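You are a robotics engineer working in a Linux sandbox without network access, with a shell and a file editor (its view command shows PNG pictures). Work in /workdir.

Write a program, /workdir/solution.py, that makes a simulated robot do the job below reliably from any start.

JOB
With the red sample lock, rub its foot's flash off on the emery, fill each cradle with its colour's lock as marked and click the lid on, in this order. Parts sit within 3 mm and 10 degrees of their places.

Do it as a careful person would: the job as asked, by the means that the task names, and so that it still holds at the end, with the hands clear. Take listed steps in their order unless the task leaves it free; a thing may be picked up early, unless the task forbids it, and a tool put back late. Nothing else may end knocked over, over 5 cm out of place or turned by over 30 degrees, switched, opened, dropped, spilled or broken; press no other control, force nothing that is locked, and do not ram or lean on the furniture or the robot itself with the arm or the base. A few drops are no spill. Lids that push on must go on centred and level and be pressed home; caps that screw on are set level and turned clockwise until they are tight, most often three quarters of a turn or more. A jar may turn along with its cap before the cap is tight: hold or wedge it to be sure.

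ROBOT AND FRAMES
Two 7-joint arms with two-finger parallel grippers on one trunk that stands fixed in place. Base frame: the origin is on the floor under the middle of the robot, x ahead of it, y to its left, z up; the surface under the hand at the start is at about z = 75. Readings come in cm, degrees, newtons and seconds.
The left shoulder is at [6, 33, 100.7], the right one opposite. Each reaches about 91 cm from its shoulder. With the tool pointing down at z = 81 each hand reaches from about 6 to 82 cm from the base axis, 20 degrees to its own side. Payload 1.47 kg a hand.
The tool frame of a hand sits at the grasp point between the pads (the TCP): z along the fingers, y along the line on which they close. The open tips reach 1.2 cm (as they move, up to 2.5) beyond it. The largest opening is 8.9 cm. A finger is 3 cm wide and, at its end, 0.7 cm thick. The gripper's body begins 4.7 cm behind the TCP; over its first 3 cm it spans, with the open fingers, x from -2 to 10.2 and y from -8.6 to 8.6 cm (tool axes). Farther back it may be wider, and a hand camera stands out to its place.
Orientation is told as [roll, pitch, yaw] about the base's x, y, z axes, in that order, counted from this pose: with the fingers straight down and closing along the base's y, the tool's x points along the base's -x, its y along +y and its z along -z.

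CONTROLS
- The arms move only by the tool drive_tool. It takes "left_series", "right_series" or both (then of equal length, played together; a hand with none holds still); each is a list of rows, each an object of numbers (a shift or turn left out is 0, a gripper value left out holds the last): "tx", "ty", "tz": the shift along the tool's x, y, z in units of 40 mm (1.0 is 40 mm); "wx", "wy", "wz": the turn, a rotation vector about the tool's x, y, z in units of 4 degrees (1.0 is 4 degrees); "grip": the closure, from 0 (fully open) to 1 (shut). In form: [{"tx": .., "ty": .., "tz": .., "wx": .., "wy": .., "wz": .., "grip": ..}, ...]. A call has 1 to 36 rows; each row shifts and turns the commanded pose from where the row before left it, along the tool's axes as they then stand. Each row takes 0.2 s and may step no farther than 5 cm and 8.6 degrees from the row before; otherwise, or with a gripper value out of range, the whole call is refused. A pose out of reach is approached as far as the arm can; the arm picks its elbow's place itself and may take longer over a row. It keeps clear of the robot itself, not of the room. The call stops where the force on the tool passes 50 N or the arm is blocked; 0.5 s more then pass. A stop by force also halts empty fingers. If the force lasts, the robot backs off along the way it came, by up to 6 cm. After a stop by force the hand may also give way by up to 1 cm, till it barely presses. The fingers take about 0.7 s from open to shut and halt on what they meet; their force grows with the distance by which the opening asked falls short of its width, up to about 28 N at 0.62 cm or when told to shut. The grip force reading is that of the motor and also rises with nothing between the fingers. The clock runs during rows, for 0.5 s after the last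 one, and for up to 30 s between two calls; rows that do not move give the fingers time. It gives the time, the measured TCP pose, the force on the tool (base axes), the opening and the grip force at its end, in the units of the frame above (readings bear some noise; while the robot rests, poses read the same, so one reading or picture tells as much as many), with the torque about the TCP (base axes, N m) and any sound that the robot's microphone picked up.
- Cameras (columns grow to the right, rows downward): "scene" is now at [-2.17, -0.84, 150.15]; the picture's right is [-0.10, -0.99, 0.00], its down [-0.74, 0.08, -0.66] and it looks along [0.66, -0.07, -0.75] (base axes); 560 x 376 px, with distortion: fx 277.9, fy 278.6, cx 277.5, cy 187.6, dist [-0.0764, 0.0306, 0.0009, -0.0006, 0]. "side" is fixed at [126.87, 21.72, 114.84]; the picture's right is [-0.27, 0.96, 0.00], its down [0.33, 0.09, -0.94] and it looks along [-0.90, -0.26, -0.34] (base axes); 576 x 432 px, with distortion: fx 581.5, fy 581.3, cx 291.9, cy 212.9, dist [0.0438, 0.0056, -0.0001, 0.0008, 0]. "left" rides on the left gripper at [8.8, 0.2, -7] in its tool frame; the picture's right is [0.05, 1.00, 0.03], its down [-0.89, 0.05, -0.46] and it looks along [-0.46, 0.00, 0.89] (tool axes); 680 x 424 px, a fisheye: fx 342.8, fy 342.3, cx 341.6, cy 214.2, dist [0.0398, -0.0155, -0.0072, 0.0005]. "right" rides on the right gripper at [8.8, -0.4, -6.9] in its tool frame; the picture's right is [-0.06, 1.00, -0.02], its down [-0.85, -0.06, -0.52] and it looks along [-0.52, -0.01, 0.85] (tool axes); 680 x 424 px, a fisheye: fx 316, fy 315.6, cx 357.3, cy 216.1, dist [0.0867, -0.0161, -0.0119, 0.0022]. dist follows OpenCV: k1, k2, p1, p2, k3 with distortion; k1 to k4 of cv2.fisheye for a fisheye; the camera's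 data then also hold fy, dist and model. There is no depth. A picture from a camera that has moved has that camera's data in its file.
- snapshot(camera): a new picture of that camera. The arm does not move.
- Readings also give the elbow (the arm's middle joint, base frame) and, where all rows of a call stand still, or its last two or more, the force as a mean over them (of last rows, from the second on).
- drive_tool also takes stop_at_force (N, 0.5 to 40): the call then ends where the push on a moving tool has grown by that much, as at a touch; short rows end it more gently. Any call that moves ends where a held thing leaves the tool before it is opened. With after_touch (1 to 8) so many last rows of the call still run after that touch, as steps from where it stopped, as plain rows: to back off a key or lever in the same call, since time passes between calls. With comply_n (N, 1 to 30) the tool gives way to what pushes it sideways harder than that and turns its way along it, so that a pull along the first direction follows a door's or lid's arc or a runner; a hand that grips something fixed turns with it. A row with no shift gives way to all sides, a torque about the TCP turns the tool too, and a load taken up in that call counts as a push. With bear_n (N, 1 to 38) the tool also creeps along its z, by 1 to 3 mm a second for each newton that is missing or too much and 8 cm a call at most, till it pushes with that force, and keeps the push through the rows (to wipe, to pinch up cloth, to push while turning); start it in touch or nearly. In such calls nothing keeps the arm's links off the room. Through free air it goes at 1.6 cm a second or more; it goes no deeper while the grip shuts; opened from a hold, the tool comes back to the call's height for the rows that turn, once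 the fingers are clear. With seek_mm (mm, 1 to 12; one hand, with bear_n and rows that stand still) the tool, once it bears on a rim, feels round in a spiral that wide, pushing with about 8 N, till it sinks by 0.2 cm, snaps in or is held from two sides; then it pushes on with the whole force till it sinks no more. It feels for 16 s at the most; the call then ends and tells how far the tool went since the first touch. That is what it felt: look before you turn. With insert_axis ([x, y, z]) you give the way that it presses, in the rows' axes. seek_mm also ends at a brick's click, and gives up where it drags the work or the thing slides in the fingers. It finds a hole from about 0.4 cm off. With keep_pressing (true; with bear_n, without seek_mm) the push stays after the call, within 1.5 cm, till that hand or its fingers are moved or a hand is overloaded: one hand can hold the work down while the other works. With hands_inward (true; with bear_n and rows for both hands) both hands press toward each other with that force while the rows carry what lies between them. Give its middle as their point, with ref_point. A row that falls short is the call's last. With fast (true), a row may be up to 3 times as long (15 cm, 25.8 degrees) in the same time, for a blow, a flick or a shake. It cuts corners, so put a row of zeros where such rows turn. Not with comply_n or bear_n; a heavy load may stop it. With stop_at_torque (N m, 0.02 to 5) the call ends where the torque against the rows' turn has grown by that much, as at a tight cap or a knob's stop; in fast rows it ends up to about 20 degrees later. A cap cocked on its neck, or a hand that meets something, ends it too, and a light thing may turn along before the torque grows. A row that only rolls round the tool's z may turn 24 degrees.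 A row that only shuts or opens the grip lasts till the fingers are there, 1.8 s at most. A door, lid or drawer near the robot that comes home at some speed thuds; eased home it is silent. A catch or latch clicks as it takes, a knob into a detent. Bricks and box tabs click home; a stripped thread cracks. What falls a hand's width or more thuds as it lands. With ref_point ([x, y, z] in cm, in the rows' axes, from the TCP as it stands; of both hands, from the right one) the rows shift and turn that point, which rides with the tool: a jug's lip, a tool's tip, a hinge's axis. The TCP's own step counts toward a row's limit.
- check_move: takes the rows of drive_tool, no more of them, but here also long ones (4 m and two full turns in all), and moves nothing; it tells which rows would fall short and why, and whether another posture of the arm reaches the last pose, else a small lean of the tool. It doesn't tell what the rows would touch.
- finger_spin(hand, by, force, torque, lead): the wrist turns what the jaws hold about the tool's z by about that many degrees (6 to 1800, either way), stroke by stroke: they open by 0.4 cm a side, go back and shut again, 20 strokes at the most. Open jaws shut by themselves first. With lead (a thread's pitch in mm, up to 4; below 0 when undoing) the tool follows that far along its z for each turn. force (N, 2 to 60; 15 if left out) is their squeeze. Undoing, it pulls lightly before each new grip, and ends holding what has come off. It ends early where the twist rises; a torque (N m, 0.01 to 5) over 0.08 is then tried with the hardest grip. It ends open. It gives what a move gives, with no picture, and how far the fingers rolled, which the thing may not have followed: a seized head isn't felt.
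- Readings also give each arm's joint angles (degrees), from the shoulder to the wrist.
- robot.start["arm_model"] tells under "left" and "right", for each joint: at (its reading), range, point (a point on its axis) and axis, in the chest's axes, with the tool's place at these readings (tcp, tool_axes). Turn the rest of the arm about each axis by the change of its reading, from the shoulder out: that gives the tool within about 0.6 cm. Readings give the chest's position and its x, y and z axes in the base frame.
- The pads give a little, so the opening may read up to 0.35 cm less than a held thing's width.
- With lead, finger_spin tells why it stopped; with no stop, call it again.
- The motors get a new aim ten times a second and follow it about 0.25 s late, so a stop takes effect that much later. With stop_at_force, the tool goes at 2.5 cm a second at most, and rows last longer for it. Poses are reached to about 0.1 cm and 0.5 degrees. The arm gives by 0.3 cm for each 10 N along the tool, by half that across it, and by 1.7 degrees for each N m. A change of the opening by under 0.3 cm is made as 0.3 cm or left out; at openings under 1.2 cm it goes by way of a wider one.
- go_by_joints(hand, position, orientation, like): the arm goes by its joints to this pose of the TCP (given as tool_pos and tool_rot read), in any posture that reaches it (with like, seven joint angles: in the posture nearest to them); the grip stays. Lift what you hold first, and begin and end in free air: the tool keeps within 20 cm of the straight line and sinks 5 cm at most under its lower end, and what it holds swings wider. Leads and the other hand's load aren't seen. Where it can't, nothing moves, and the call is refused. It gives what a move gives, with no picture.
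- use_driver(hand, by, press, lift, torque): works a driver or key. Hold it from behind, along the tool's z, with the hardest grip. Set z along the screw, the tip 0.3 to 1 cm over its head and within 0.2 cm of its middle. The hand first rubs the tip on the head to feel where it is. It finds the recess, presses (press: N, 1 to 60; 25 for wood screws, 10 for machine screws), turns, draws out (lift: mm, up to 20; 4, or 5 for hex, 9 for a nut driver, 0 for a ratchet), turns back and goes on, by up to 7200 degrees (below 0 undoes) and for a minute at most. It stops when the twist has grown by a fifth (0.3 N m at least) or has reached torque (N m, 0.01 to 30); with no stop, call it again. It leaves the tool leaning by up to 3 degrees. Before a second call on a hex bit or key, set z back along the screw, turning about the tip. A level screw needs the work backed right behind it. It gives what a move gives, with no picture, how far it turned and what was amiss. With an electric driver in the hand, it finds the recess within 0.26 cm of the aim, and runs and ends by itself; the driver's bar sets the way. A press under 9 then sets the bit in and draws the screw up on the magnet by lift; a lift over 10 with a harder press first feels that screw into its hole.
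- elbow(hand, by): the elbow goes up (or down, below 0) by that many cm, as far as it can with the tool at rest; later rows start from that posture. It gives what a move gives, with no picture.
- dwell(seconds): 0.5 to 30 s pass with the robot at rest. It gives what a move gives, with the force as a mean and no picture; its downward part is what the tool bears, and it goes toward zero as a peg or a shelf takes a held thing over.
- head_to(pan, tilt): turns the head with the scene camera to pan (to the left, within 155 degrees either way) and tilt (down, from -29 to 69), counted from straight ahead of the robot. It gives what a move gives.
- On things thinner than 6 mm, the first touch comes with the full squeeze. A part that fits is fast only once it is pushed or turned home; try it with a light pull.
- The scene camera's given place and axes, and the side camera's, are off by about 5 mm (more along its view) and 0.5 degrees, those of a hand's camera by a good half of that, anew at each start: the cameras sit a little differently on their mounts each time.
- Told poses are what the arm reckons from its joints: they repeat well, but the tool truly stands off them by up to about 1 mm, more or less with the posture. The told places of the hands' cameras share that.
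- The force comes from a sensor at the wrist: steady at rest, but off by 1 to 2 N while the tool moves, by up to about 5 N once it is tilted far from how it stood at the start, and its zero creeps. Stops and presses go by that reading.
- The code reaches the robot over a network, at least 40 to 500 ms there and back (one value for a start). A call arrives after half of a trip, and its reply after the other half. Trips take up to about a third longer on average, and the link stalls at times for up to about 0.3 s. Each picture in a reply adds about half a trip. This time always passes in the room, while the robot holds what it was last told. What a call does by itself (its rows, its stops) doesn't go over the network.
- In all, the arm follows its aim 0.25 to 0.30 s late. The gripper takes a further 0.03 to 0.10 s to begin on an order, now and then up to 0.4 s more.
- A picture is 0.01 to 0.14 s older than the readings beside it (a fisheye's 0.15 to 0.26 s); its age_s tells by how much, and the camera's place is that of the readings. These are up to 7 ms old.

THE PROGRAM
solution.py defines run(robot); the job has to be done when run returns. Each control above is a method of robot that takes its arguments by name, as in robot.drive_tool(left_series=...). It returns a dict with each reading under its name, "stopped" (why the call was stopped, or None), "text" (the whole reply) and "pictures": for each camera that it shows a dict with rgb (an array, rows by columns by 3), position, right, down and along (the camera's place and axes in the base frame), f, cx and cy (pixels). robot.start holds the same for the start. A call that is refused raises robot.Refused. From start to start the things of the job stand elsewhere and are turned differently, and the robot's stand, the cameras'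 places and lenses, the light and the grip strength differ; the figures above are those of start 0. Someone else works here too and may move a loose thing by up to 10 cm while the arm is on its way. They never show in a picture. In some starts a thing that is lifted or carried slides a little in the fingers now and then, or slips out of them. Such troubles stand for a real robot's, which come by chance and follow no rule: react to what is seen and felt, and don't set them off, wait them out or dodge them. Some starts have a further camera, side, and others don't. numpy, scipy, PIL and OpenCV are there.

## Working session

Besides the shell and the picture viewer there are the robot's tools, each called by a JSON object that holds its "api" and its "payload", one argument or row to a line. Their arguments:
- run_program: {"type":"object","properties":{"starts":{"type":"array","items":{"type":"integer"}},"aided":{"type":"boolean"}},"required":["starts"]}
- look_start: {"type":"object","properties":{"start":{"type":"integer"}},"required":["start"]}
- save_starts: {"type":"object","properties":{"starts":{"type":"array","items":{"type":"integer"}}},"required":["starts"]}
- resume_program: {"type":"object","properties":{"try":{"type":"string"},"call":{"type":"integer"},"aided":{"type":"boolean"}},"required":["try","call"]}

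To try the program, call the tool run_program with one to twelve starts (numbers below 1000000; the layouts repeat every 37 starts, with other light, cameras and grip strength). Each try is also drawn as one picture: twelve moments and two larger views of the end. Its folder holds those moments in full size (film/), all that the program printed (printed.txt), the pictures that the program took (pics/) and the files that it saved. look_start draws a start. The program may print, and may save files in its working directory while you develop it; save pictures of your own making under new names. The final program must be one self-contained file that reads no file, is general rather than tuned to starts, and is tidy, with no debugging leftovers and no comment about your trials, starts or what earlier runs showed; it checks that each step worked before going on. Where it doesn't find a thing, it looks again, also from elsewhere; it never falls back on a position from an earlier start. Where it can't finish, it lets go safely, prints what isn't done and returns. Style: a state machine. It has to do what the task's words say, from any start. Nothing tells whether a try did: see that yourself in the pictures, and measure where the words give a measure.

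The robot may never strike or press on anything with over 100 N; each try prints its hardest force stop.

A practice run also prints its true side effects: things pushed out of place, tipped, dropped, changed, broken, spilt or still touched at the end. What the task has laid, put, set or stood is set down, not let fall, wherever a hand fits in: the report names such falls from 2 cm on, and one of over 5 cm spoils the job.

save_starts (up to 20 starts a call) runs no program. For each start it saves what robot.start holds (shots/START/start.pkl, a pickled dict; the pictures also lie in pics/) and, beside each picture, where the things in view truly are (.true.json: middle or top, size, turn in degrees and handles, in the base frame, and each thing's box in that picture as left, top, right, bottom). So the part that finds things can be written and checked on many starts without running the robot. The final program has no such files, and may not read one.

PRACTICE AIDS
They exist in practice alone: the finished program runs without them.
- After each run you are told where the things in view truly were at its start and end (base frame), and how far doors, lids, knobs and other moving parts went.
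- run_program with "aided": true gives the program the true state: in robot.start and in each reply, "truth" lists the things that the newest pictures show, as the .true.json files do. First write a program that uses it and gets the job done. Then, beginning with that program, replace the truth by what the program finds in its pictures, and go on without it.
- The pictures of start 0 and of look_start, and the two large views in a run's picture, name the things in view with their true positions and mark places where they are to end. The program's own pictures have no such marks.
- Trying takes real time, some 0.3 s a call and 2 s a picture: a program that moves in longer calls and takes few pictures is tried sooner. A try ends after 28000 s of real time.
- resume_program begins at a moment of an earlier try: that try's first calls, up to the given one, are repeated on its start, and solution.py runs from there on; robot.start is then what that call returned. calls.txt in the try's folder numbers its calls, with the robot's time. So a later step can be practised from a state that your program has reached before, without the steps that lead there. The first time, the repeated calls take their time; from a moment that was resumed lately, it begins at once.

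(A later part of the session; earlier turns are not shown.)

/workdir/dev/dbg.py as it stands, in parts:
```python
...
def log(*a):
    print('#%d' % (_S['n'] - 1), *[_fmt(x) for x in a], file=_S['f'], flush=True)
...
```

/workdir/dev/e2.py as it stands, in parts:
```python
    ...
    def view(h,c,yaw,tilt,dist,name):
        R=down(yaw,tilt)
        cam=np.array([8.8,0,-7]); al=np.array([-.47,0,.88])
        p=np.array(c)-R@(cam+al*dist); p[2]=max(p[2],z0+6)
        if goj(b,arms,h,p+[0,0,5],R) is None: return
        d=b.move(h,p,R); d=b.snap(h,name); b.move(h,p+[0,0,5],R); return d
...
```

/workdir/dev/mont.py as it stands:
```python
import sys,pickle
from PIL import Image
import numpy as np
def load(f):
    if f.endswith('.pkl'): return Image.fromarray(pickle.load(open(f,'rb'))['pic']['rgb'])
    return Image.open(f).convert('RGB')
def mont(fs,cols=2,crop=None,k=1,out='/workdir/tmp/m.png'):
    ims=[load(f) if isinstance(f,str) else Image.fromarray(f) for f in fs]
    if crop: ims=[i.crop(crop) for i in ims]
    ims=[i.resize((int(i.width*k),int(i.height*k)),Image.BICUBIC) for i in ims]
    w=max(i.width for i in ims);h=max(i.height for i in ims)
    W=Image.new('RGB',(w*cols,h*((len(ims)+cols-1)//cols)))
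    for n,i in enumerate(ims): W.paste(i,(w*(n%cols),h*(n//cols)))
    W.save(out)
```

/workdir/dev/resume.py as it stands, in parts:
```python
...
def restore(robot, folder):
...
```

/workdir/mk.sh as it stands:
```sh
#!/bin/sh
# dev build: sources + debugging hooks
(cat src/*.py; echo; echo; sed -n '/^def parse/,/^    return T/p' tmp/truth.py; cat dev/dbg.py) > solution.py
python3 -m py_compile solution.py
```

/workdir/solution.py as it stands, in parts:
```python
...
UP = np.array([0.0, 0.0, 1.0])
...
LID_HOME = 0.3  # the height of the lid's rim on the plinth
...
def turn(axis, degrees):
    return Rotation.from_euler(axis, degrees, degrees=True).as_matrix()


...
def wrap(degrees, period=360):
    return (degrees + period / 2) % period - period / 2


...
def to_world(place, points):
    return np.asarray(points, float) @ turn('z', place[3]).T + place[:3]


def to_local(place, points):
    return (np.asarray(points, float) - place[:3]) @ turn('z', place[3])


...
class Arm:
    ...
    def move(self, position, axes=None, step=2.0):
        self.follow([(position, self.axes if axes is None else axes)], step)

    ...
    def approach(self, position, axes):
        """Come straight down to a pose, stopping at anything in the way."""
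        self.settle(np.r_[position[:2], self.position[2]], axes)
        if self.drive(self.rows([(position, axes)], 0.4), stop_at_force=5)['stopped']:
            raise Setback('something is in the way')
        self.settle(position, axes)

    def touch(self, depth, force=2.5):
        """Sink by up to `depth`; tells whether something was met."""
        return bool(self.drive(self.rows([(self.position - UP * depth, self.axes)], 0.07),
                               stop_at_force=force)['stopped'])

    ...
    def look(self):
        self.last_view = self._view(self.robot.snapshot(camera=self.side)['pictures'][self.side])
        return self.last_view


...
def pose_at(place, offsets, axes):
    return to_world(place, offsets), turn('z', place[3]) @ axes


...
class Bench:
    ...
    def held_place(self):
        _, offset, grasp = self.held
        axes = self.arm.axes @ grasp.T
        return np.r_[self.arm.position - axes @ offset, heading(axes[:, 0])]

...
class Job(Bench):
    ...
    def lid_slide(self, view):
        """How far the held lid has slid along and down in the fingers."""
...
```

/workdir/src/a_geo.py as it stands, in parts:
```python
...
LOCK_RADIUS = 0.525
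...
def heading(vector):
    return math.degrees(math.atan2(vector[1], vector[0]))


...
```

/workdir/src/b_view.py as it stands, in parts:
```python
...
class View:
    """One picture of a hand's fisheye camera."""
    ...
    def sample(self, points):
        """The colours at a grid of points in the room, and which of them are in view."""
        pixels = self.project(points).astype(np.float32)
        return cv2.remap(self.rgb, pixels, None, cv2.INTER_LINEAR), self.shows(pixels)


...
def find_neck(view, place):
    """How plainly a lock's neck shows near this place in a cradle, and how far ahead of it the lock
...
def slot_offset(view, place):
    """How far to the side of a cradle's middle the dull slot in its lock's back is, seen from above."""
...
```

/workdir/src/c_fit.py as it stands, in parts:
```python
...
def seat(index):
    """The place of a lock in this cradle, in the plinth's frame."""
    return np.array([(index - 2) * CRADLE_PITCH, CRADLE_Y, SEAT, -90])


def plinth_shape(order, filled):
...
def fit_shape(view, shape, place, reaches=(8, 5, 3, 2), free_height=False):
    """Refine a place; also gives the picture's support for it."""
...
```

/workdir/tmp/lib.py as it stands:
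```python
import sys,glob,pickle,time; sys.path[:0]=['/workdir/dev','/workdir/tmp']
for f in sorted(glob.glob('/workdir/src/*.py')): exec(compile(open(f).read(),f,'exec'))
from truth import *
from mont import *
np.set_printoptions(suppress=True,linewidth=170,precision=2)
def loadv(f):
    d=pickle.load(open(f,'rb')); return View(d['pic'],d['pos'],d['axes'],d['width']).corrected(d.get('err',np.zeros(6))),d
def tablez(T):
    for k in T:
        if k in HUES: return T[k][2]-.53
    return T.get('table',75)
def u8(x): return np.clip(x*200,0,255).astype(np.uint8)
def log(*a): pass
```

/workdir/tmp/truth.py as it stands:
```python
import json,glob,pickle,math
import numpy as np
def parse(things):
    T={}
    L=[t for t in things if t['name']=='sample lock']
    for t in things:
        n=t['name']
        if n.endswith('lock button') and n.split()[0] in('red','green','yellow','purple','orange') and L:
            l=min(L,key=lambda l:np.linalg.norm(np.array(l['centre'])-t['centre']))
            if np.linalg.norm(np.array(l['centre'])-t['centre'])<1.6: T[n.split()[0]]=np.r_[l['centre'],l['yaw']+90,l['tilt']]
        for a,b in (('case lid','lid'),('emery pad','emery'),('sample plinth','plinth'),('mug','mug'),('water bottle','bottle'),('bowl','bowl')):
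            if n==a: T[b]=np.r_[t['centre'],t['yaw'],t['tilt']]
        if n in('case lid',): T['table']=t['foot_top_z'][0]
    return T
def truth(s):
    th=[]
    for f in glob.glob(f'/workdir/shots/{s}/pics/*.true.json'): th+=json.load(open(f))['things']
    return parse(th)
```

```bash
cd /workdir && cat > dev/hop.py <<'EOF'

def pick(robot):
    for f in glob.glob('/workdir/runs/044_*'):
        d = pickle.load(open(sorted(glob.glob(f + '/*.pkl'))[-1], 'rb'))
        if np.linalg.norm(d['pos'] - robot.start[d['side'] + '_tool_pos']) < 0.2:
            job = restore(robot, f.split('/')[-1]); job.held = d['held']
            return job
def wrench(job):
    r = job.robot.dwell(seconds=0.5); a = job.arm; a.readings.update(r)
    return np.r_[r[a.side + '_wrist_force'], r[a.side + '_moment']], r
def tr(job, r):
    L = [t for t in r.get('truth') or [] if t['name'] == 'sample lock']
    T = parse(r['truth']); P = job.goal
    h = ''.join('%.0f' % (10 * (t['foot_top_z'][1] - t['foot_top_z'][0]) - 10) for t in L).replace('-', '')
    return 'h' + h, 'lid', to_local(P, T['lid'][:3]), wrap(T['lid'][3] - P[3], 180), T['lid'][4], 'pl', to_local(P, T['plinth'][:3])[:2], wrap(T['plinth'][3] - P[3], 180)
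def run(robot):
    job = pick(robot); arm = job.arm
    _, offset, axes = job.held
    goal = job.places['plinth'] + [0, 0, LID_HOME, 0]
    if abs(wrap(goal[3] - job.held_place()[3])) > 90: goal[3] += 180
    job.goal = goal
    job.held = 'lid', offset - job.lid_slide(arm.look()), axes
    log('held', job.held[1], 'tilt', axes[2])
    for dx, dy, da in [(0, 0, 0), (0.25, 0, 0), (-0.25, 0, 0), (0, 0.25, 0), (0, -0.25, 0), (0, 0, 1.5), (0, 0, -1.5), (0.2, 0.2, 0), (-0.2, -0.2, 0), (0, 0, 0)]:
        aim = np.r_[to_world(goal, [dx, dy, 0]), goal[3] + da]
        position, ax = pose_at(aim, *job.held[1:])
        arm.approach(position + UP * 0.9, ax)
        w0, r = wrench(job)
        arm.touch(1.2)
        w1, r = wrench(job)
        w = w1 - w0; R = turn('z', goal[3]); F, M = w[:3] @ R, w[3:] @ R * 100
        lever = to_local(job.held_place(), arm.position)
        M = M + np.cross(lever, F)
        log('try', [dx, dy, da], 'at', to_local(goal, job.held_place()[:3]), wrap(job.held_place()[3] - goal[3]), 'F', F, 'c', np.array([-M[1], M[0]]) / F[2], *tr(job, r))
        arm.move(arm.position + UP * (0.9 - to_local(goal, job.held_place()[:3])[2]), step=0.15)
    log(w0, w1)
EOF
./mk.sh && cat dev/resume.py dev/hop.py >> solution.py; grep -o '"left_moment[^]]*]' -r runs/044_start60/pics 2>/dev/null | head -2
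```

```text
(no output)
```

{"api": "resume_program", "payload": {
  "try": "044_start60",
  "call": 322,
  "aided": true
}}

```text
start 60: the program ran to its end; ended at 733 s after 114 calls; force stops 0; side effects: case lid is still touched; picture: runs/045_start60/film.png
truly, at the start (base frame, cm): sample lock middle [72.5, 23.4, 74.8], turned -46.0 degrees; sample lock middle [57.4, -3.0, 74.8], turned -92.0 degrees; sample lock middle [59.6, 12.5, 74.8], turned 160.0 degrees; sample lock middle [74.2, 15.4, 74.8], turned -132.0 degrees; sample lock middle [64.1, 9.8, 74.8], turned -16.0 degrees; case lid middle [55.2, -15.0, 75.6], turned -71.0 degrees; mug middle [50.1, -32.6, 78.9], turned -175.0 degrees; green lock button middle [58.5, -3.0, 74.8], slid to -0.0 (shut 0.0, open 0.4); lid middle [61.7, -44.6, 95.2], turned 67.0 degrees; yellow lock button middle [59.2, 11.5, 74.8], slid to -0.0 (shut 0.0, open 0.4); bowl middle [65.8, -33.8, 76.6], turned 18.0 degrees; orange lock button middle [64.4, 10.9, 74.8], slid to -0.0 (shut 0.0, open 0.4); water bottle middle [61.7, -44.6, 84.9], turned 67.0 degrees; sample plinth middle [72.2, 3.5, 75.2], turned -109.0 degrees
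truly, at the end (base frame, cm): sample lock middle [73.0, 3.1, 76.2], turned 71.0 degrees; sample lock middle [74.9, 8.4, 76.2], turned 71.0 degrees; sample lock middle [74.0, 5.7, 76.2], turned 71.0 degrees; sample lock middle [72.2, 0.5, 76.2], turned 71.0 degrees; sample lock middle [71.3, -2.2, 76.2], turned 71.0 degrees; case lid middle [72.4, 3.5, 76.8], turned 71.0 degrees; red lock button middle [71.9, 3.5, 76.2], slid to -0.0 (shut 0.0, open 0.4); purple lock button middle [71.1, 0.8, 76.2], slid to -0.0 (shut 0.0, open 0.4); sample plinth middle [72.2, 3.4, 75.2], turned -109.0 degrees; yellow lock button middle [73.0, 6.1, 76.2], slid to -0.0 (shut 0.0, open 0.4); orange lock button middle [70.2, -1.8, 76.2], slid to -0.0 (shut 0.0, open 0.4); green lock button middle [73.9, 8.8, 76.2], slid to -0.0 (shut 0.0, open 0.4); springless cord lock middle [85.2, -0.2, 74.8], turned 22.0 degrees; cord lock button middle [84.1, -4.0, 74.8], slid to -0.0 (shut 0.0, open 0.4); cord lock button middle [86.2, 0.2, 74.8], slid to -0.0 (shut 0.0, open 0.4); blocked cord lock middle [84.1, -5.2, 74.8], turned 180.0 degrees
truly, parts that move: green lock button slides from 0 (shut) to 4 (open) mm: -0 at the start, -0 to -0 on the way, -0 at the end; yellow lock button slides from 0 (shut) to 4 (open) mm: -0 at the start, -0 to -0 on the way, -0 at the end; orange lock button slides from 0 (shut) to 4 (open) mm: -0 at the start, -0 to -0 on the way, -0 at the end; purple lock button slides from 0 (shut) to 4 (open) mm: -0 at the start, -0 to -0 on the way, -0 at the end; cord lock button slides from 0 (shut) to 4 (open) mm: -0 at the start, -0 to -0 on the way, -0 at the end; red lock button slides from 0 (shut) to 4 (open) mm: -0 at the start, -0 to -0 on the way, -0 at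 the end
```

{"api": "resume_program", "payload": {
  "try": "044_start76",
  "call": 372,
  "aided": true
}}

```text
start 76: the program ran to its end; ended at 746 s after 112 calls; force stops 0; side effects: case lid is still touched; picture: runs/046_start76/film.png
truly, at the start (base frame, cm): sample lock middle [67.7, 13.3, 76.4], turned -82.0 degrees; sample lock middle [65.3, 1.2, 76.4], turned -104.0 degrees; sample lock middle [55.1, -4.9, 76.4], turned 147.0 degrees; sample lock middle [73.7, 9.4, 76.4], turned -127.0 degrees; sample lock middle [69.1, 8.6, 76.4], turned -53.0 degrees; case lid middle [59.0, -22.1, 77.2], turned 104.0 degrees; yellow lock button middle [54.5, -5.9, 76.4], slid to -0.0 (shut 0.0, open 0.4); mug middle [48.5, -40.0, 80.6], turned 175.0 degrees; green lock button middle [66.4, 0.9, 76.4], slid to -0.0 (shut 0.0, open 0.4); sample plinth middle [73.5, -3.5, 76.8], turned -162.0 degrees; red lock button middle [68.8, 13.5, 76.4], slid to -0.0 (shut 0.0, open 0.4); lid middle [58.9, -50.8, 96.9], turned 50.0 degrees; orange lock button middle [70.0, 9.3, 76.4], slid to -0.0 (shut 0.0, open 0.4); bowl middle [68.1, -38.0, 78.1], turned 46.0 degrees; cord lock button middle [77.9, -18.0, 76.4], slid to -0.0 (shut 0.0, open 0.4); cord lock middle [79.0, -18.1, 76.4], turned -5.0 degrees
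truly, at the end (base frame, cm): sample lock middle [73.6, -4.4, 77.8], turned 16.0 degrees; sample lock middle [79.0, -2.7, 77.8], turned 17.0 degrees; sample lock middle [76.3, -3.5, 77.8], turned 18.0 degrees; sample lock middle [71.0, -5.2, 77.8], turned 18.0 degrees; sample lock middle [68.3, -6.0, 77.8], turned 17.0 degrees; case lid middle [73.5, -3.5, 78.5], turned -163.0 degrees; red lock button middle [73.3, -3.3, 77.8], slid to -0.0 (shut 0.0, open 0.4); purple lock button middle [70.7, -4.2, 77.8], slid to -0.0 (shut 0.0, open 0.4); sample plinth middle [73.4, -3.4, 76.8], turned -162.0 degrees; yellow lock button middle [76.0, -2.4, 77.8], slid to -0.0 (shut 0.0, open 0.4); orange lock button middle [67.9, -5.0, 77.8], slid to -0.0 (shut 0.0, open 0.4); green lock button middle [78.6, -1.6, 77.8], slid to -0.0 (shut 0.0, open 0.4); springless cord lock middle [86.4, -6.7, 76.4], turned 19.0 degrees; cord lock button middle [85.1, -10.5, 76.4], slid to -0.0 (shut 0.0, open 0.4); blocked cord lock middle [85.0, -11.6, 76.4], turned 177.0 degrees; cord lock button middle [87.5, -6.3, 76.4], slid to -0.0 (shut 0.0, open 0.4)
truly, parts that move: yellow lock button slides from 0 (shut) to 4 (open) mm: -0 at the start, -0 to -0 on the way, -0 at the end; green lock button slides from 0 (shut) to 4 (open) mm: -0 at the start, -0 to -0 on the way, -0 at the end; red lock button slides from 0 (shut) to 4 (open) mm: -0 at the start, -0 to -0 on the way, -0 at the end; orange lock button slides from 0 (shut) to 4 (open) mm: -0 at the start, -0 to -0 on the way, -0 at the end; cord lock button slides from 0 (shut) to 4 (open) mm: -0 at the start, -0 to -0 on the way, -0 at the end; purple lock button slides from 0 (shut) to 4 (open) mm: -0 at the start, -0 to -0 on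 the way, -0 at the end
```

```bash
cd /workdir && for r in $(ls -d runs/* | tail -2); do echo $r; cat $r/log.txt | cut -c1-220; done
```

```text
runs/045_start60
#0 inhand [0.02 -0.01 0.00] -0.05 0.39
#0 held [0.62 0.00 3.00] tilt [0.37 0.00 -0.93]
#0 try [0 0 0] at [0.02 -0.11 0.12] 0.22 F [-0.06 -0.13 1.20] c [0.56 -4.16] h22222 lid [0.06 -0.12 1.21] 0.18 0.00 pl [0.06 -0.12] 0.18
#0 try [0.25 0 0] at [0.22 -0.02 0.43] 0.22 F [-0.60 -0.10 1.40] c [-3.71 -0.98] h11122 lid [0.25 -0.05 1.61] 0.18 0.00 pl [0.16 -0.09] 0.18
#0 try [-0.25 0 0] at [-0.25 -0.06 0.56] 0.17 F [0.09 0.03 1.00] c [5.05 1.57] h22222 lid [-0.28 -0.03 1.71] 0.18 0.00 pl [0.16 -0.09] 0.18
#0 try [0 0.25 0] at [-0.06 0.24 0.58] 0.19 F [-0.28 -0.10 0.70] c [11.28 3.72] h22222 lid [-0.07 0.26 1.71] 0.18 0.00 pl [0.16 -0.09] 0.18
#0 try [0 -0.25 0] at [-0.10 -0.27 0.55] 0.05 F [0.25 0.19 0.80] c [0.33 8.78] h22222 lid [-0.09 -0.28 1.71] 0.18 0.00 pl [0.16 -0.09] 0.18
#0 try [0 0 1.50] at [0.05 0.10 0.59] 1.70 F [-0.28 -0.41 0.60] c [6.19 5.28] h22222 lid [-0.00 0.07 1.71] 2.18 0.00 pl [0.16 -0.09] 0.18
#0 try [0 0 -1.50] at [-0.09 -0.01 0.58] -1.48 F [0.67 -0.09 0.50] c [-30.55 -0.46] h22222 lid [-0.10 0.04 1.71] -1.82 0.00 pl [0.16 -0.09] 0.18
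#0 try [0.20 0.20 0] at [0.16 0.13 0.61] -0.42 F [0.03 -0.09 0.50] c [6.18 -3.79] h22222 lid [0.19 0.13 1.71] -0.82 0.00 pl [0.16 -0.09] 0.18
#0 try [-0.20 -0.20 0] at [-0.17 -0.15 0.58] 0.07 F [-0.10 0.28 0.70] c [8.32 -4.71] h22222 lid [-0.12 -0.19 1.71] 0.18 0.00 pl [0.16 -0.09] 0.18
#0 try [0 0 0] at [0.03 -0.01 0.54] 0.08 F [0.85 0.61 0.10] c [-32.91 -116.46] h22222 lid [0.03 -0.03 1.61] 0.18 0.00 pl [0.16 -0.09] 0.18
#0 [0.00 -1.10 -0.40 0.13 -0.01 0.03] [0.30 -2.10 -0.30 0.17 0.08 0.08]
runs/046_start76
#0 inhand [0.03 0.03 0.00] -0.96 0.73
#0 held [0.67 0.00 3.00] tilt [0.37 0.00 -0.93]
#0 try [0 0 0] at [0.04 -0.02 0.38] 0.12 F [0.06 -0.13 -0.10] c [21.68 -9.84] h11111 lid [-0.03 0.02 1.80] -0.67 0.00 pl [-0.03 0.02] 0.33
#0 try [0.25 0 0] at [0.20 -0.02 0.39] 0.17 F [-0.66 -0.10 0.70] c [-17.34 5.59] h11101 lid [0.17 -0.04 1.80] -0.67 0.00 pl [0.07 -0.01] 0.33
#0 try [-0.25 0 0] at [-0.33 0.01 0.49] 0.07 F [0.79 0.17 0.90] c [-6.49 -3.78] h11111 lid [-0.34 0.01 1.90] -0.67 0.00 pl [0.07 -0.01] 0.33
#0 try [0 0.25 0] at [-0.02 0.20 0.50] 0.07 F [0.66 0.10 0.40] c [-38.94 -10.72] h11111 lid [-0.06 0.24 1.90] -0.67 0.00 pl [0.07 -0.01] 0.33
#0 try [0 -0.25 0] at [0.00 -0.15 0.43] -0.02 F [-0.00 0.32 0.50] c [-8.93 7.44] h11111 lid [-0.09 -0.17 1.80] -0.67 1.00 pl [0.07 -0.01] -0.67
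#0 try [0 0 1.50] at [0.10 0.12 0.52] 1.60 F [0.26 -0.19 0.80] c [3.30 -0.45] h11111 lid [0.10 0.08 1.90] 1.33 0.00 pl [0.04 -0.11] 0.33
#0 try [0 0 -1.50] at [-0.06 -0.01 0.52] -1.45 F [0.29 -0.09 0.70] c [-16.77 -3.43] h11111 lid [-0.12 0.05 1.90] -1.67 0.00 pl [0.04 -0.11] 0.33
#0 try [0.20 0.20 0] at [0.13 0.24 0.52] -0.12 F [-0.28 -0.23 0.70] c [4.11 3.23] h11111 lid [0.13 0.18 1.90] -0.67 0.00 pl [0.04 -0.11] 0.33
#0 try [-0.20 -0.20 0] at [-0.16 -0.22 0.49] -0.13 F [-0.16 -0.16 0.60] c [6.22 -0.71] h11111 lid [-0.21 -0.24 1.90] -0.67 0.00 pl [0.04 -0.11] 0.33
#0 try [0 0 0] at [-0.01 0.02 0.50] -0.02 F [0.00 -0.32 0.60] c [3.38 -6.31] h11111 lid [-0.03 0.02 1.90] -0.67 1.00 pl [0.04 -0.11] 0.33
#0 [0.20 -0.10 -0.70 0.03 0.00 0.00] [0.10 0.20 -0.10 0.07 0.03 0.05]
```

```bash
cd /workdir && cat > tmp/ih.py <<'EOF'
exec(open('/workdir/tmp/lib.py').read())
import re,os
R=[]
for r in sorted(glob.glob('/workdir/runs/0[34]*')):
    if int(r.split('/')[-1][:3]) not in (30,35,38,44): continue
    fs=sorted(glob.glob(r+'/*.pkl'))
    L=open(r+'/log.txt').read().split('\n')
    for i,l in enumerate(L):
        if ' inhand ' in l:
            n=int(l.split()[0][1:]); v,d=loadv(fs[n]); T=d['truth']
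            if 'lid' not in T or 'plinth' not in T: continue
            _,off,g=d['held']; ax=d['axes']@g.T; exp=np.r_[d['pos']-ax@off,heading(ax[:,0])]
            nums=[float(x) for x in re.findall(r'-?\d+\.\d+',l)]
            tl=np.r_[to_local(exp,T['lid'][:3])-[0,0,1.35],wrap(T['lid'][3]-exp[3],180)]
            P=d['places']['plinth']; G=np.r_[P[:3],exp[3]]
            tp=np.r_[to_local(G,T['plinth'][:3])[:2],wrap(T['plinth'][3]-P[3],180)]
            rev=[f for f in fs[:n] if 'review' in f][-1]; same=pickle.load(open(rev,'rb'))['side']==d['side']
            h=[float(x.split()[2]) for x in L[i:] if x.split()[1:2]==['lid']][:1]
            if not h: continue
            R.append([*nums,*tl,*tp,same,h[0],g[2,0]])
            print(r[-11:],'est',np.array(nums),'true',tl,'plinth',tp,'same' if same else 'OTHER',h,'tilt %.2f'%g[2,0])
R=np.array(R); np.save('/workdir/tmp/ih.npy',R)
for k,nm in enumerate('xyza'):
    e,t=R[:,k],R[:,5+k]; print(nm,'std true',t.std().round(3),'est',e.std().round(3),'diff',(t-e).mean().round(3),(t-e).std().round(3),'slope',np.polyfit(e,t,1))
for m in (R[:,12]==1,R[:,12]==0):
    print(m.sum(),'plinth err',R[m,9:12].std(0),'rel raw',(R[m][:,[5,6,8]]-R[m,9:12]).std(0),'rel corr',(R[m][:,[5,6,8]]-R[m][:,[0,1,3]]-R[m,9:12]).std(0),'in',(R[m,13]<.3).mean())
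EOF
python3 tmp/ih.py
```

```text
030_start15 est [0.07 0.01 0.   0.05 0.41] true [ 0.18  0.01 -0.02 -0.7 ] plinth [0.08 0.07 0.08] same [0.47] tilt 0.00
030_start37 est [0.05 0.04 0.   0.16 0.72] true [ 0.02  0.03  0.04 -0.06] plinth [0.18 0.1  0.24] OTHER [0.44] tilt 0.37
030_start38 est [ 0.03  0.02  0.   -0.16  0.64] true [ 0.   -0.01  0.03 -0.2 ] plinth [-0.03 -0.05 -0.22] same [0.5] tilt 0.00
030_start39 est [-0.48  0.04 -0.4  -0.55  0.35] true [-0.4  -0.03 -0.39  0.07] plinth [-0.14 -0.18  0.26] same [0.48] tilt -0.37
030_start40 est [ 0.02  0.   -0.5  -0.05  0.51] true [-0.06  0.05 -0.54  0.  ] plinth [-0.16  0.08  0.21] same [0.16] tilt 0.00
030_start41 est [-0.01 -0.04  0.   -0.56  0.53] true [ 0.02 -0.07 -0.07 -0.9 ] plinth [ 0.05 -0.14  0.21] same [0.49] tilt 0.00
030_start42 est [ 0.02  0.01 -0.6  -0.34  0.61] true [-0.04  0.01 -0.78  0.3 ] plinth [-0.05  0.05  0.26] same [0.51] tilt 0.00
030_start43 est [0.03 0.04 0.   0.11 0.76] true [ 0.06  0.04 -0.01 -0.1 ] plinth [0.01 0.06 0.03] same [0.12] tilt 0.00
030_start44 est [ 0.02 -0.01  0.    0.02  0.62] true [ 0.02 -0.07  0.    0.4 ] plinth [ 0.08  0.01 -0.4 ] same [0.11] tilt 0.00
030_start45 est [ 0.04 -0.03  0.   -0.06  0.85] true [ 0.06 -0.03  0.04 -0.2 ] plinth [ 0.05 -0.   -0.63] same [0.3] tilt 0.21
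030_start46 est [0.01 0.   0.   0.27 0.69] true [-0.03  0.04 -0.01  0.5 ] plinth [-0.07  0.04  0.29] same [0.11] tilt 0.00
030_start47 est [ 0.04  0.04  0.   -0.42  0.8 ] true [ 0.03  0.02  0.03 -0.88] plinth [-0.07  0.09 -0.1 ] same [0.3] tilt 0.21
035_start48 est [-0.02 -0.    0.   -0.22  0.49] true [ 0.01 -0.01  0.16 -0.4 ] plinth [ 0.02  0.01 -0.37] OTHER [0.24] tilt -0.37
035_start50 est [-0.03  0.02  0.   -0.24  0.57] true [ 0.02 -0.   -0.01  0.2 ] plinth [ 0.08 -0.01  0.42] same [0.16] tilt 0.00
035_start51 est [-0.06 -0.05  0.   -0.15  0.55] true [ 0.01  0.05 -0.11  0.4 ] plinth [0.02 0.03 0.26] same [0.16] tilt 0.00
035_start52 est [0.13 0.02 0.   0.06 0.72] true [0.08 0.03 0.12 0.1 ] plinth [-0.05  0.1   0.11] same [0.29] tilt 0.00
035_start54 est [-0.06  0.   -0.2  -0.12  0.4 ] true [-0.13  0.03 -0.24 -0.4 ] plinth [ 0.05  0.03 -0.1 ] same [0.52] tilt 0.00
035_start55 est [-0.04 -0.02  0.    0.24  0.55] true [ 0.01  0.   -0.07  0.4 ] plinth [-0.09 -0.04 -0.72] same [0.04] tilt 0.00
035_start56 est [ 0.   -0.02  0.    0.1   0.38] true [-0.08 -0.01 -0.18 -0.7 ] plinth [ 0.09 -0.01  0.  ] same [0.47] tilt 0.00
035_start58 est [0.02 0.02 0.   0.27 0.59] true [-0.05 -0.05 -0.03  0.5 ] plinth [-0.05  0.    0.25] same [0.16] tilt 0.00
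035_start59 est [ 0.02  0.04 -0.1   0.23  0.6 ] true [-0.08  0.    0.02 -0.1 ] plinth [-0.01  0.09  0.1 ] same [0.61] tilt 0.00
035_start60 est [-0.03  0.03 -0.1  -0.09  0.46] true [-0.05 -0.03 -0.29  0.16] plinth [0.02 0.07 0.24] OTHER [0.42] tilt 0.37
035_start61 est [-0.01 -0.05  0.   -0.19  0.72] true [-0.05 -0.    0.02 -0.4 ] plinth [ 0.03 -0.02 -0.11] same [0.17] tilt 0.00
035_start86 est [ 0.1   0.01  0.   -0.07  0.74] true [ 0.13  0.03 -0.04  0.28] plinth [ 0.04 -0.18  0.12] same [0.32] tilt 0.21
044_start48 est [ 0.    0.01 -0.1  -0.13  0.54] true [ 0.02 -0.01  0.07 -0.24] plinth [-0.02 -0.   -0.27] OTHER [0.44] tilt -0.37
044_start60 est [ 0.02  0.01  0.   -0.06  0.44] true [ 0.03 -0.03 -0.16  0.5 ] plinth [ 0.06 -0.12  0.18] OTHER [0.49] tilt 0.37
044_start74 est [ 0.01  0.06 -0.4   0.31  0.4 ] true [-0.16 -0.07 -0.52  0.04] plinth [0.07 0.13 0.1 ] OTHER [0.67] tilt -0.37
044_start75 est [ 0.03  0.03 -0.1   0.2   0.7 ] true [ 0.08 -0.04 -0.12  0.6 ] plinth [ 0.   -0.04 -0.11] same [0.03] tilt 0.00
044_start76 est [ 0.02  0.03  0.   -0.94  0.74] true [ 0.01  0.05  0.12 -0.57] plinth [-0.03  0.02  0.33] same [0.42] tilt 0.37
044_start77 est [ 0.01 -0.01  0.    0.1   0.69] true [ 0.09 -0.05  0.03  0.2 ] plinth [0.07 0.01 0.28] same [0.39] tilt 0.00
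044_start78 est [0.09 0.1  0.   0.44 0.72] true [ 0.07  0.17 -0.01  0.5 ] plinth [ 0.03 -0.01  0.03] same [0.06] tilt 0.00
044_start79 est [ 0.05  0.    0.   -0.05  0.77] true [-0.01  0.04 -0.01  0.5 ] plinth [ 0.05 -0.03  0.22] same [0.11] tilt 0.00
044_start80 est [0.04 0.04 0.   0.04 0.55] true [ 0.11 -0.    0.11  0.2 ] plinth [-0.01  0.04  0.11] same [0.06] tilt 0.00
044_start81 est [ 0.04 -0.01  0.   -0.53  0.63] true [ 0.07  0.01  0.   -0.4 ] plinth [ 0.05  0.01 -0.31] same [0.46] tilt 0.00
044_start85 est [-0.09  0.02  0.    0.21  0.45] true [ 0.01 -0.    0.03  0.63] plinth [ 0.07 -0.01 -0.23] OTHER [0.11] tilt -0.37
044_start97 est [ 0.03 -0.    0.    0.25  0.61] true [-0.04  0.03 -0.    0.44] plinth [-0.16 -0.02  0.55] OTHER [0.54] tilt 0.37
x std true 0.097 est 0.092 diff -0.004 0.062 slope [ 0.83 -0.  ]
y std true 0.044 est 0.03 diff -0.008 0.045 slope [ 0.45 -0.  ]
z std true 0.199 est 0.152 diff -0.007 0.089 slope [1.18 0.01]
a std true 0.431 est 0.288 diff 0.07 0.363 slope [0.82 0.06]
28 plinth err [0.07 0.07 0.28] rel raw [0.09 0.07 0.5 ] rel corr [0.08 0.07 0.41] in 0.5
8 plinth err [0.09 0.07 0.3 ] rel raw [0.1  0.09 0.34] rel corr [0.11 0.1  0.37] in 0.25
```

```bash
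cd /workdir && grep -E "slot|pat" runs/044_start78/log.txt | head -30; echo; grep -E "slot|pat" runs/044_start79/log.txt | head -30; cat tmp/mont.py; cat > tmp/sl2.py <<'EOF'
exec(open('/workdir/tmp/lib.py').read())
from PIL import Image
rows=[]
for r,c in [a.split(':') for a in sys.argv[1:]]:
    r='/workdir/runs/'+r; fs=sorted(glob.glob(r+'/*.pkl')); L=open(r+'/log.txt').read().split('\n')
    order=[l for l in L if ' letters ' in l][-1].split('[')[1].strip(']').split()
    ims=[]
    for l in L:
        if ' slot '+c in l:
            v,d=loadv(fs[int(l.split()[0][1:])]); P,_=fit_shape(v,plinth_shape(order,order),d['places']['plinth'],free_height=True); s=seat(order.index(c)); pl=np.r_[to_world(P,s[:3]),P[3]+s[3]]
            xs,ys=np.meshgrid(np.arange(-1.7,1.7,.01),np.arange(1,-1,-.01))
            im=u8(v.sample(to_world(pl,np.dstack([xs,ys,np.full_like(xs,1.0)])))[0]).copy()
            cv2.putText(im,l.split()[-1]+' eye '+str(to_local(pl,v.origin).round(1)),(2,12),0,.4,(255,255,255)); ims.append(im)
    ims+=[ims[0]*0]*(4-len(ims)); rows.append(np.hstack(ims[:4]))
Image.fromarray(np.vstack(rows)).save('/workdir/tmp/sl2.png')
EOF
python3 tmp/sl2.py 044_start78:green 044_start79:red 044_start74:green 044_start48:orange
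```

```text
#32 slot orange 0.02
#32 pat 0.00 -0.09 0.13 0.00
#33 slot purple 0.00
#33 pat 0.00 -0.08 -0.06 0.00
#34 slot red 0.00
#34 pat 0.00 -0.10 0.11 0.00
#35 slot yellow -0.02
#35 pat 0.00 -0.05 -0.07 0.00
#36 slot green 0.38
#36 pat -0.38 0.03 0.14 0.00
#37 slot green 0.46
#37 pat -0.46 0.00 0.03 0.00
#38 slot green 0.12
#38 pat 0.00 0.02 0.25 0.00

#36 slot orange 0.00
#36 pat 0.00 -0.07 0.23 0.00
#37 slot purple 0.08
#37 pat 0.00 -0.11 -0.01 -0.00
#38 slot red 0.14
#38 pat -0.14 -0.09 -0.05 0.00
#39 slot red 0.10
#39 pat 0.00 -0.11 0.03 0.01
#40 slot yellow 0.04
#40 pat 0.00 -0.11 0.03 -0.00
#41 slot green -0.04
#41 pat 0.00 -0.06 -0.18 -0.00cat: tmp/mont.py: No such file or directory
```

View /workdir/tmp/sl2.png

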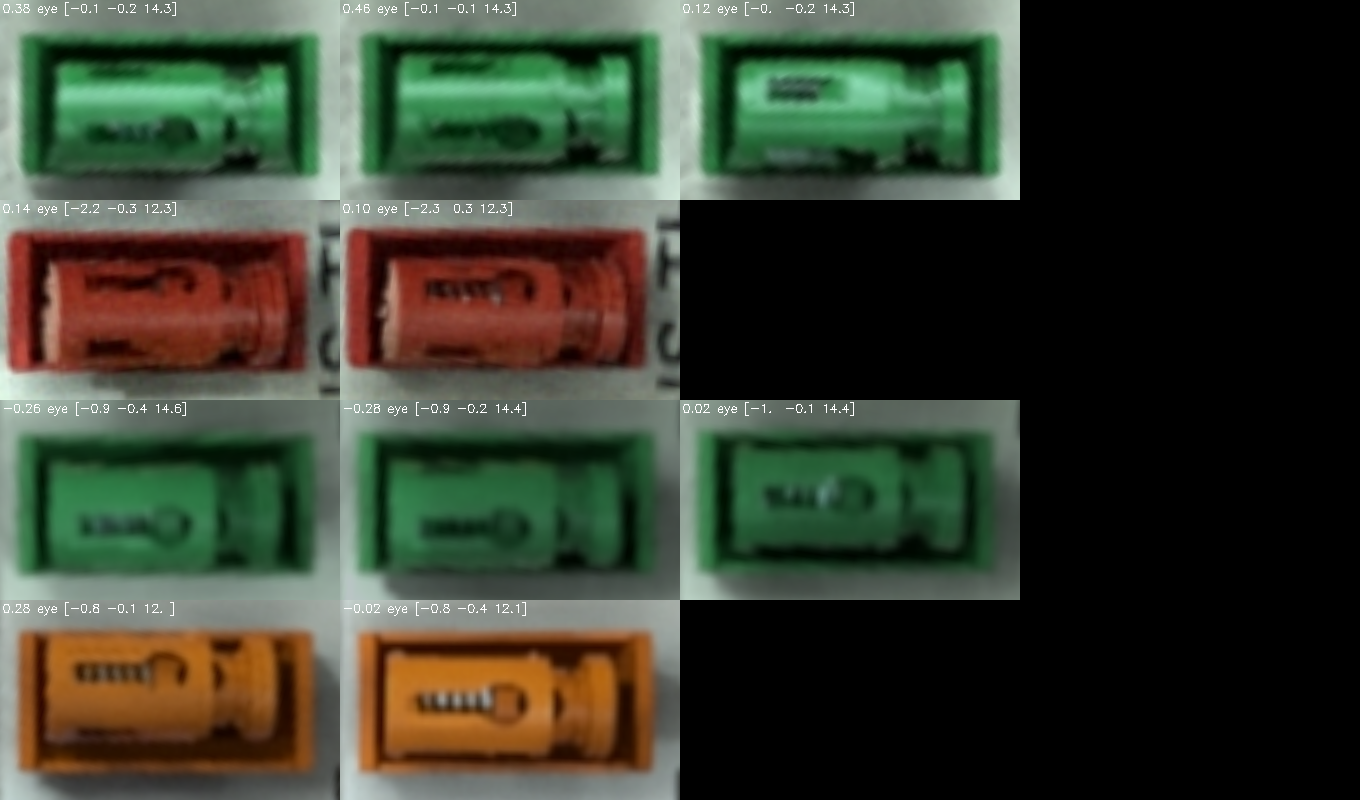

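```bash
cd /workdir && cat > tmp/sl3.py <<'EOF'
exec(open('/workdir/tmp/lib.py').read())
import re
from PIL import Image
D=[]
for r in sorted(glob.glob('/workdir/runs/044*')):
    fs=sorted(glob.glob(r+'/*.pkl')); L=open(r+'/log.txt').read().split('\n')
    order=[l for l in L if ' letters ' in l][-1].split('[')[1].strip(']').split()
    for l in L:
        if ' slot ' in l:
            c=l.split()[2]
            v,d=loadv(fs[int(l.split()[0][1:])]); P,_=fit_shape(v,plinth_shape(order,order),d['places']['plinth'],free_height=True); s=seat(order.index(c)); pl=np.r_[to_world(P,s[:3]),P[3]+s[3]]
            D.append((r[-2:],c,v,pl,to_local(pl,d['truth'][c][:3])[1]))
pickle.dump([(a,b,v.__dict__,p,t) for a,b,v,p,t in D],open('/workdir/tmp/sl3.pkl','wb'))
print(len(D))
EOF
python3 tmp/sl3.py
cat > tmp/sl4.py <<'EOF'
exec(open('/workdir/tmp/lib.py').read())
from PIL import Image
D=pickle.load(open('/workdir/tmp/sl3.pkl','rb'))
def slot2(view, place):
    xs, ys = np.meshgrid(np.arange(-1.05, 0.2, 0.03), np.arange(-0.8, 0.81, 0.02))
    points = np.dstack([xs + find_neck(view, place)[1], ys, np.full_like(xs, LOCK_RADIUS)])
    flanks, chroma = (np.ptp(view.sample(to_world(place, points + UP * z))[0], axis=2) for z in (0, LOCK_RADIUS - 0.05))
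    rise = ndimage.gaussian_filter1d(flanks.mean(1), 2, order=1)
    middle = ys[34 + (rise[10:23] - rise[58:71]).argmax(), 0]
    foot, back = (ndimage.gaussian_filter1d(chroma[:, part].mean(1), 1.5) for part in (xs[0] < -0.9, xs[0] > -0.6))
    depths = np.min([back[:-20], back[20:], foot[10:-10]], axis=0) - back[10:-10]
    y = ys[10:-10, 0]; depths[np.abs(y - middle) > 0.35] = -9
    return y[depths.argmax()], middle
ims=[];E=[]
for r,c,vd,pl,t in D:
    v=View.__new__(View); v.__dict__=vd
    s,m=slot2(v,pl); E.append((m,t))
    xs,ys=np.meshgrid(np.arange(-1.6,1.6,.018),np.arange(.9,-.9,-.018))
    im=u8(v.sample(to_world(pl,np.dstack([xs,ys,np.full_like(xs,1.0)])))[0]).copy()
    for y,x0,col in ((s,60,(255,255,255)),(m+.525,100,(0,255,255)),(m-.525,100,(0,255,255))):
        k=int(round((.9-y)/.018)); cv2.line(im,(x0+45,k),(x0+55,k),col)
    cv2.putText(im,'%s %.2f %.2f t%.2f'%(r,slot_offset(v,pl),s-m,t),(2,9),0,.35,(0,0,255)); ims.append(im)
ims+=[ims[0]*0]*(-len(ims)%8)
Image.fromarray(np.vstack([np.hstack(ims[i:i+8]) for i in range(0,len(ims),8)])).save('/workdir/tmp/sl2.png')
E=np.array(E); print(E.std(0),(E[:,0]-E[:,1]).std(),np.corrcoef(E.T)[0,1])
EOF
python3 tmp/sl4.py
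```

```text
71
[0.06 0.08] 0.06789209881516682 0.5983008036675755
```

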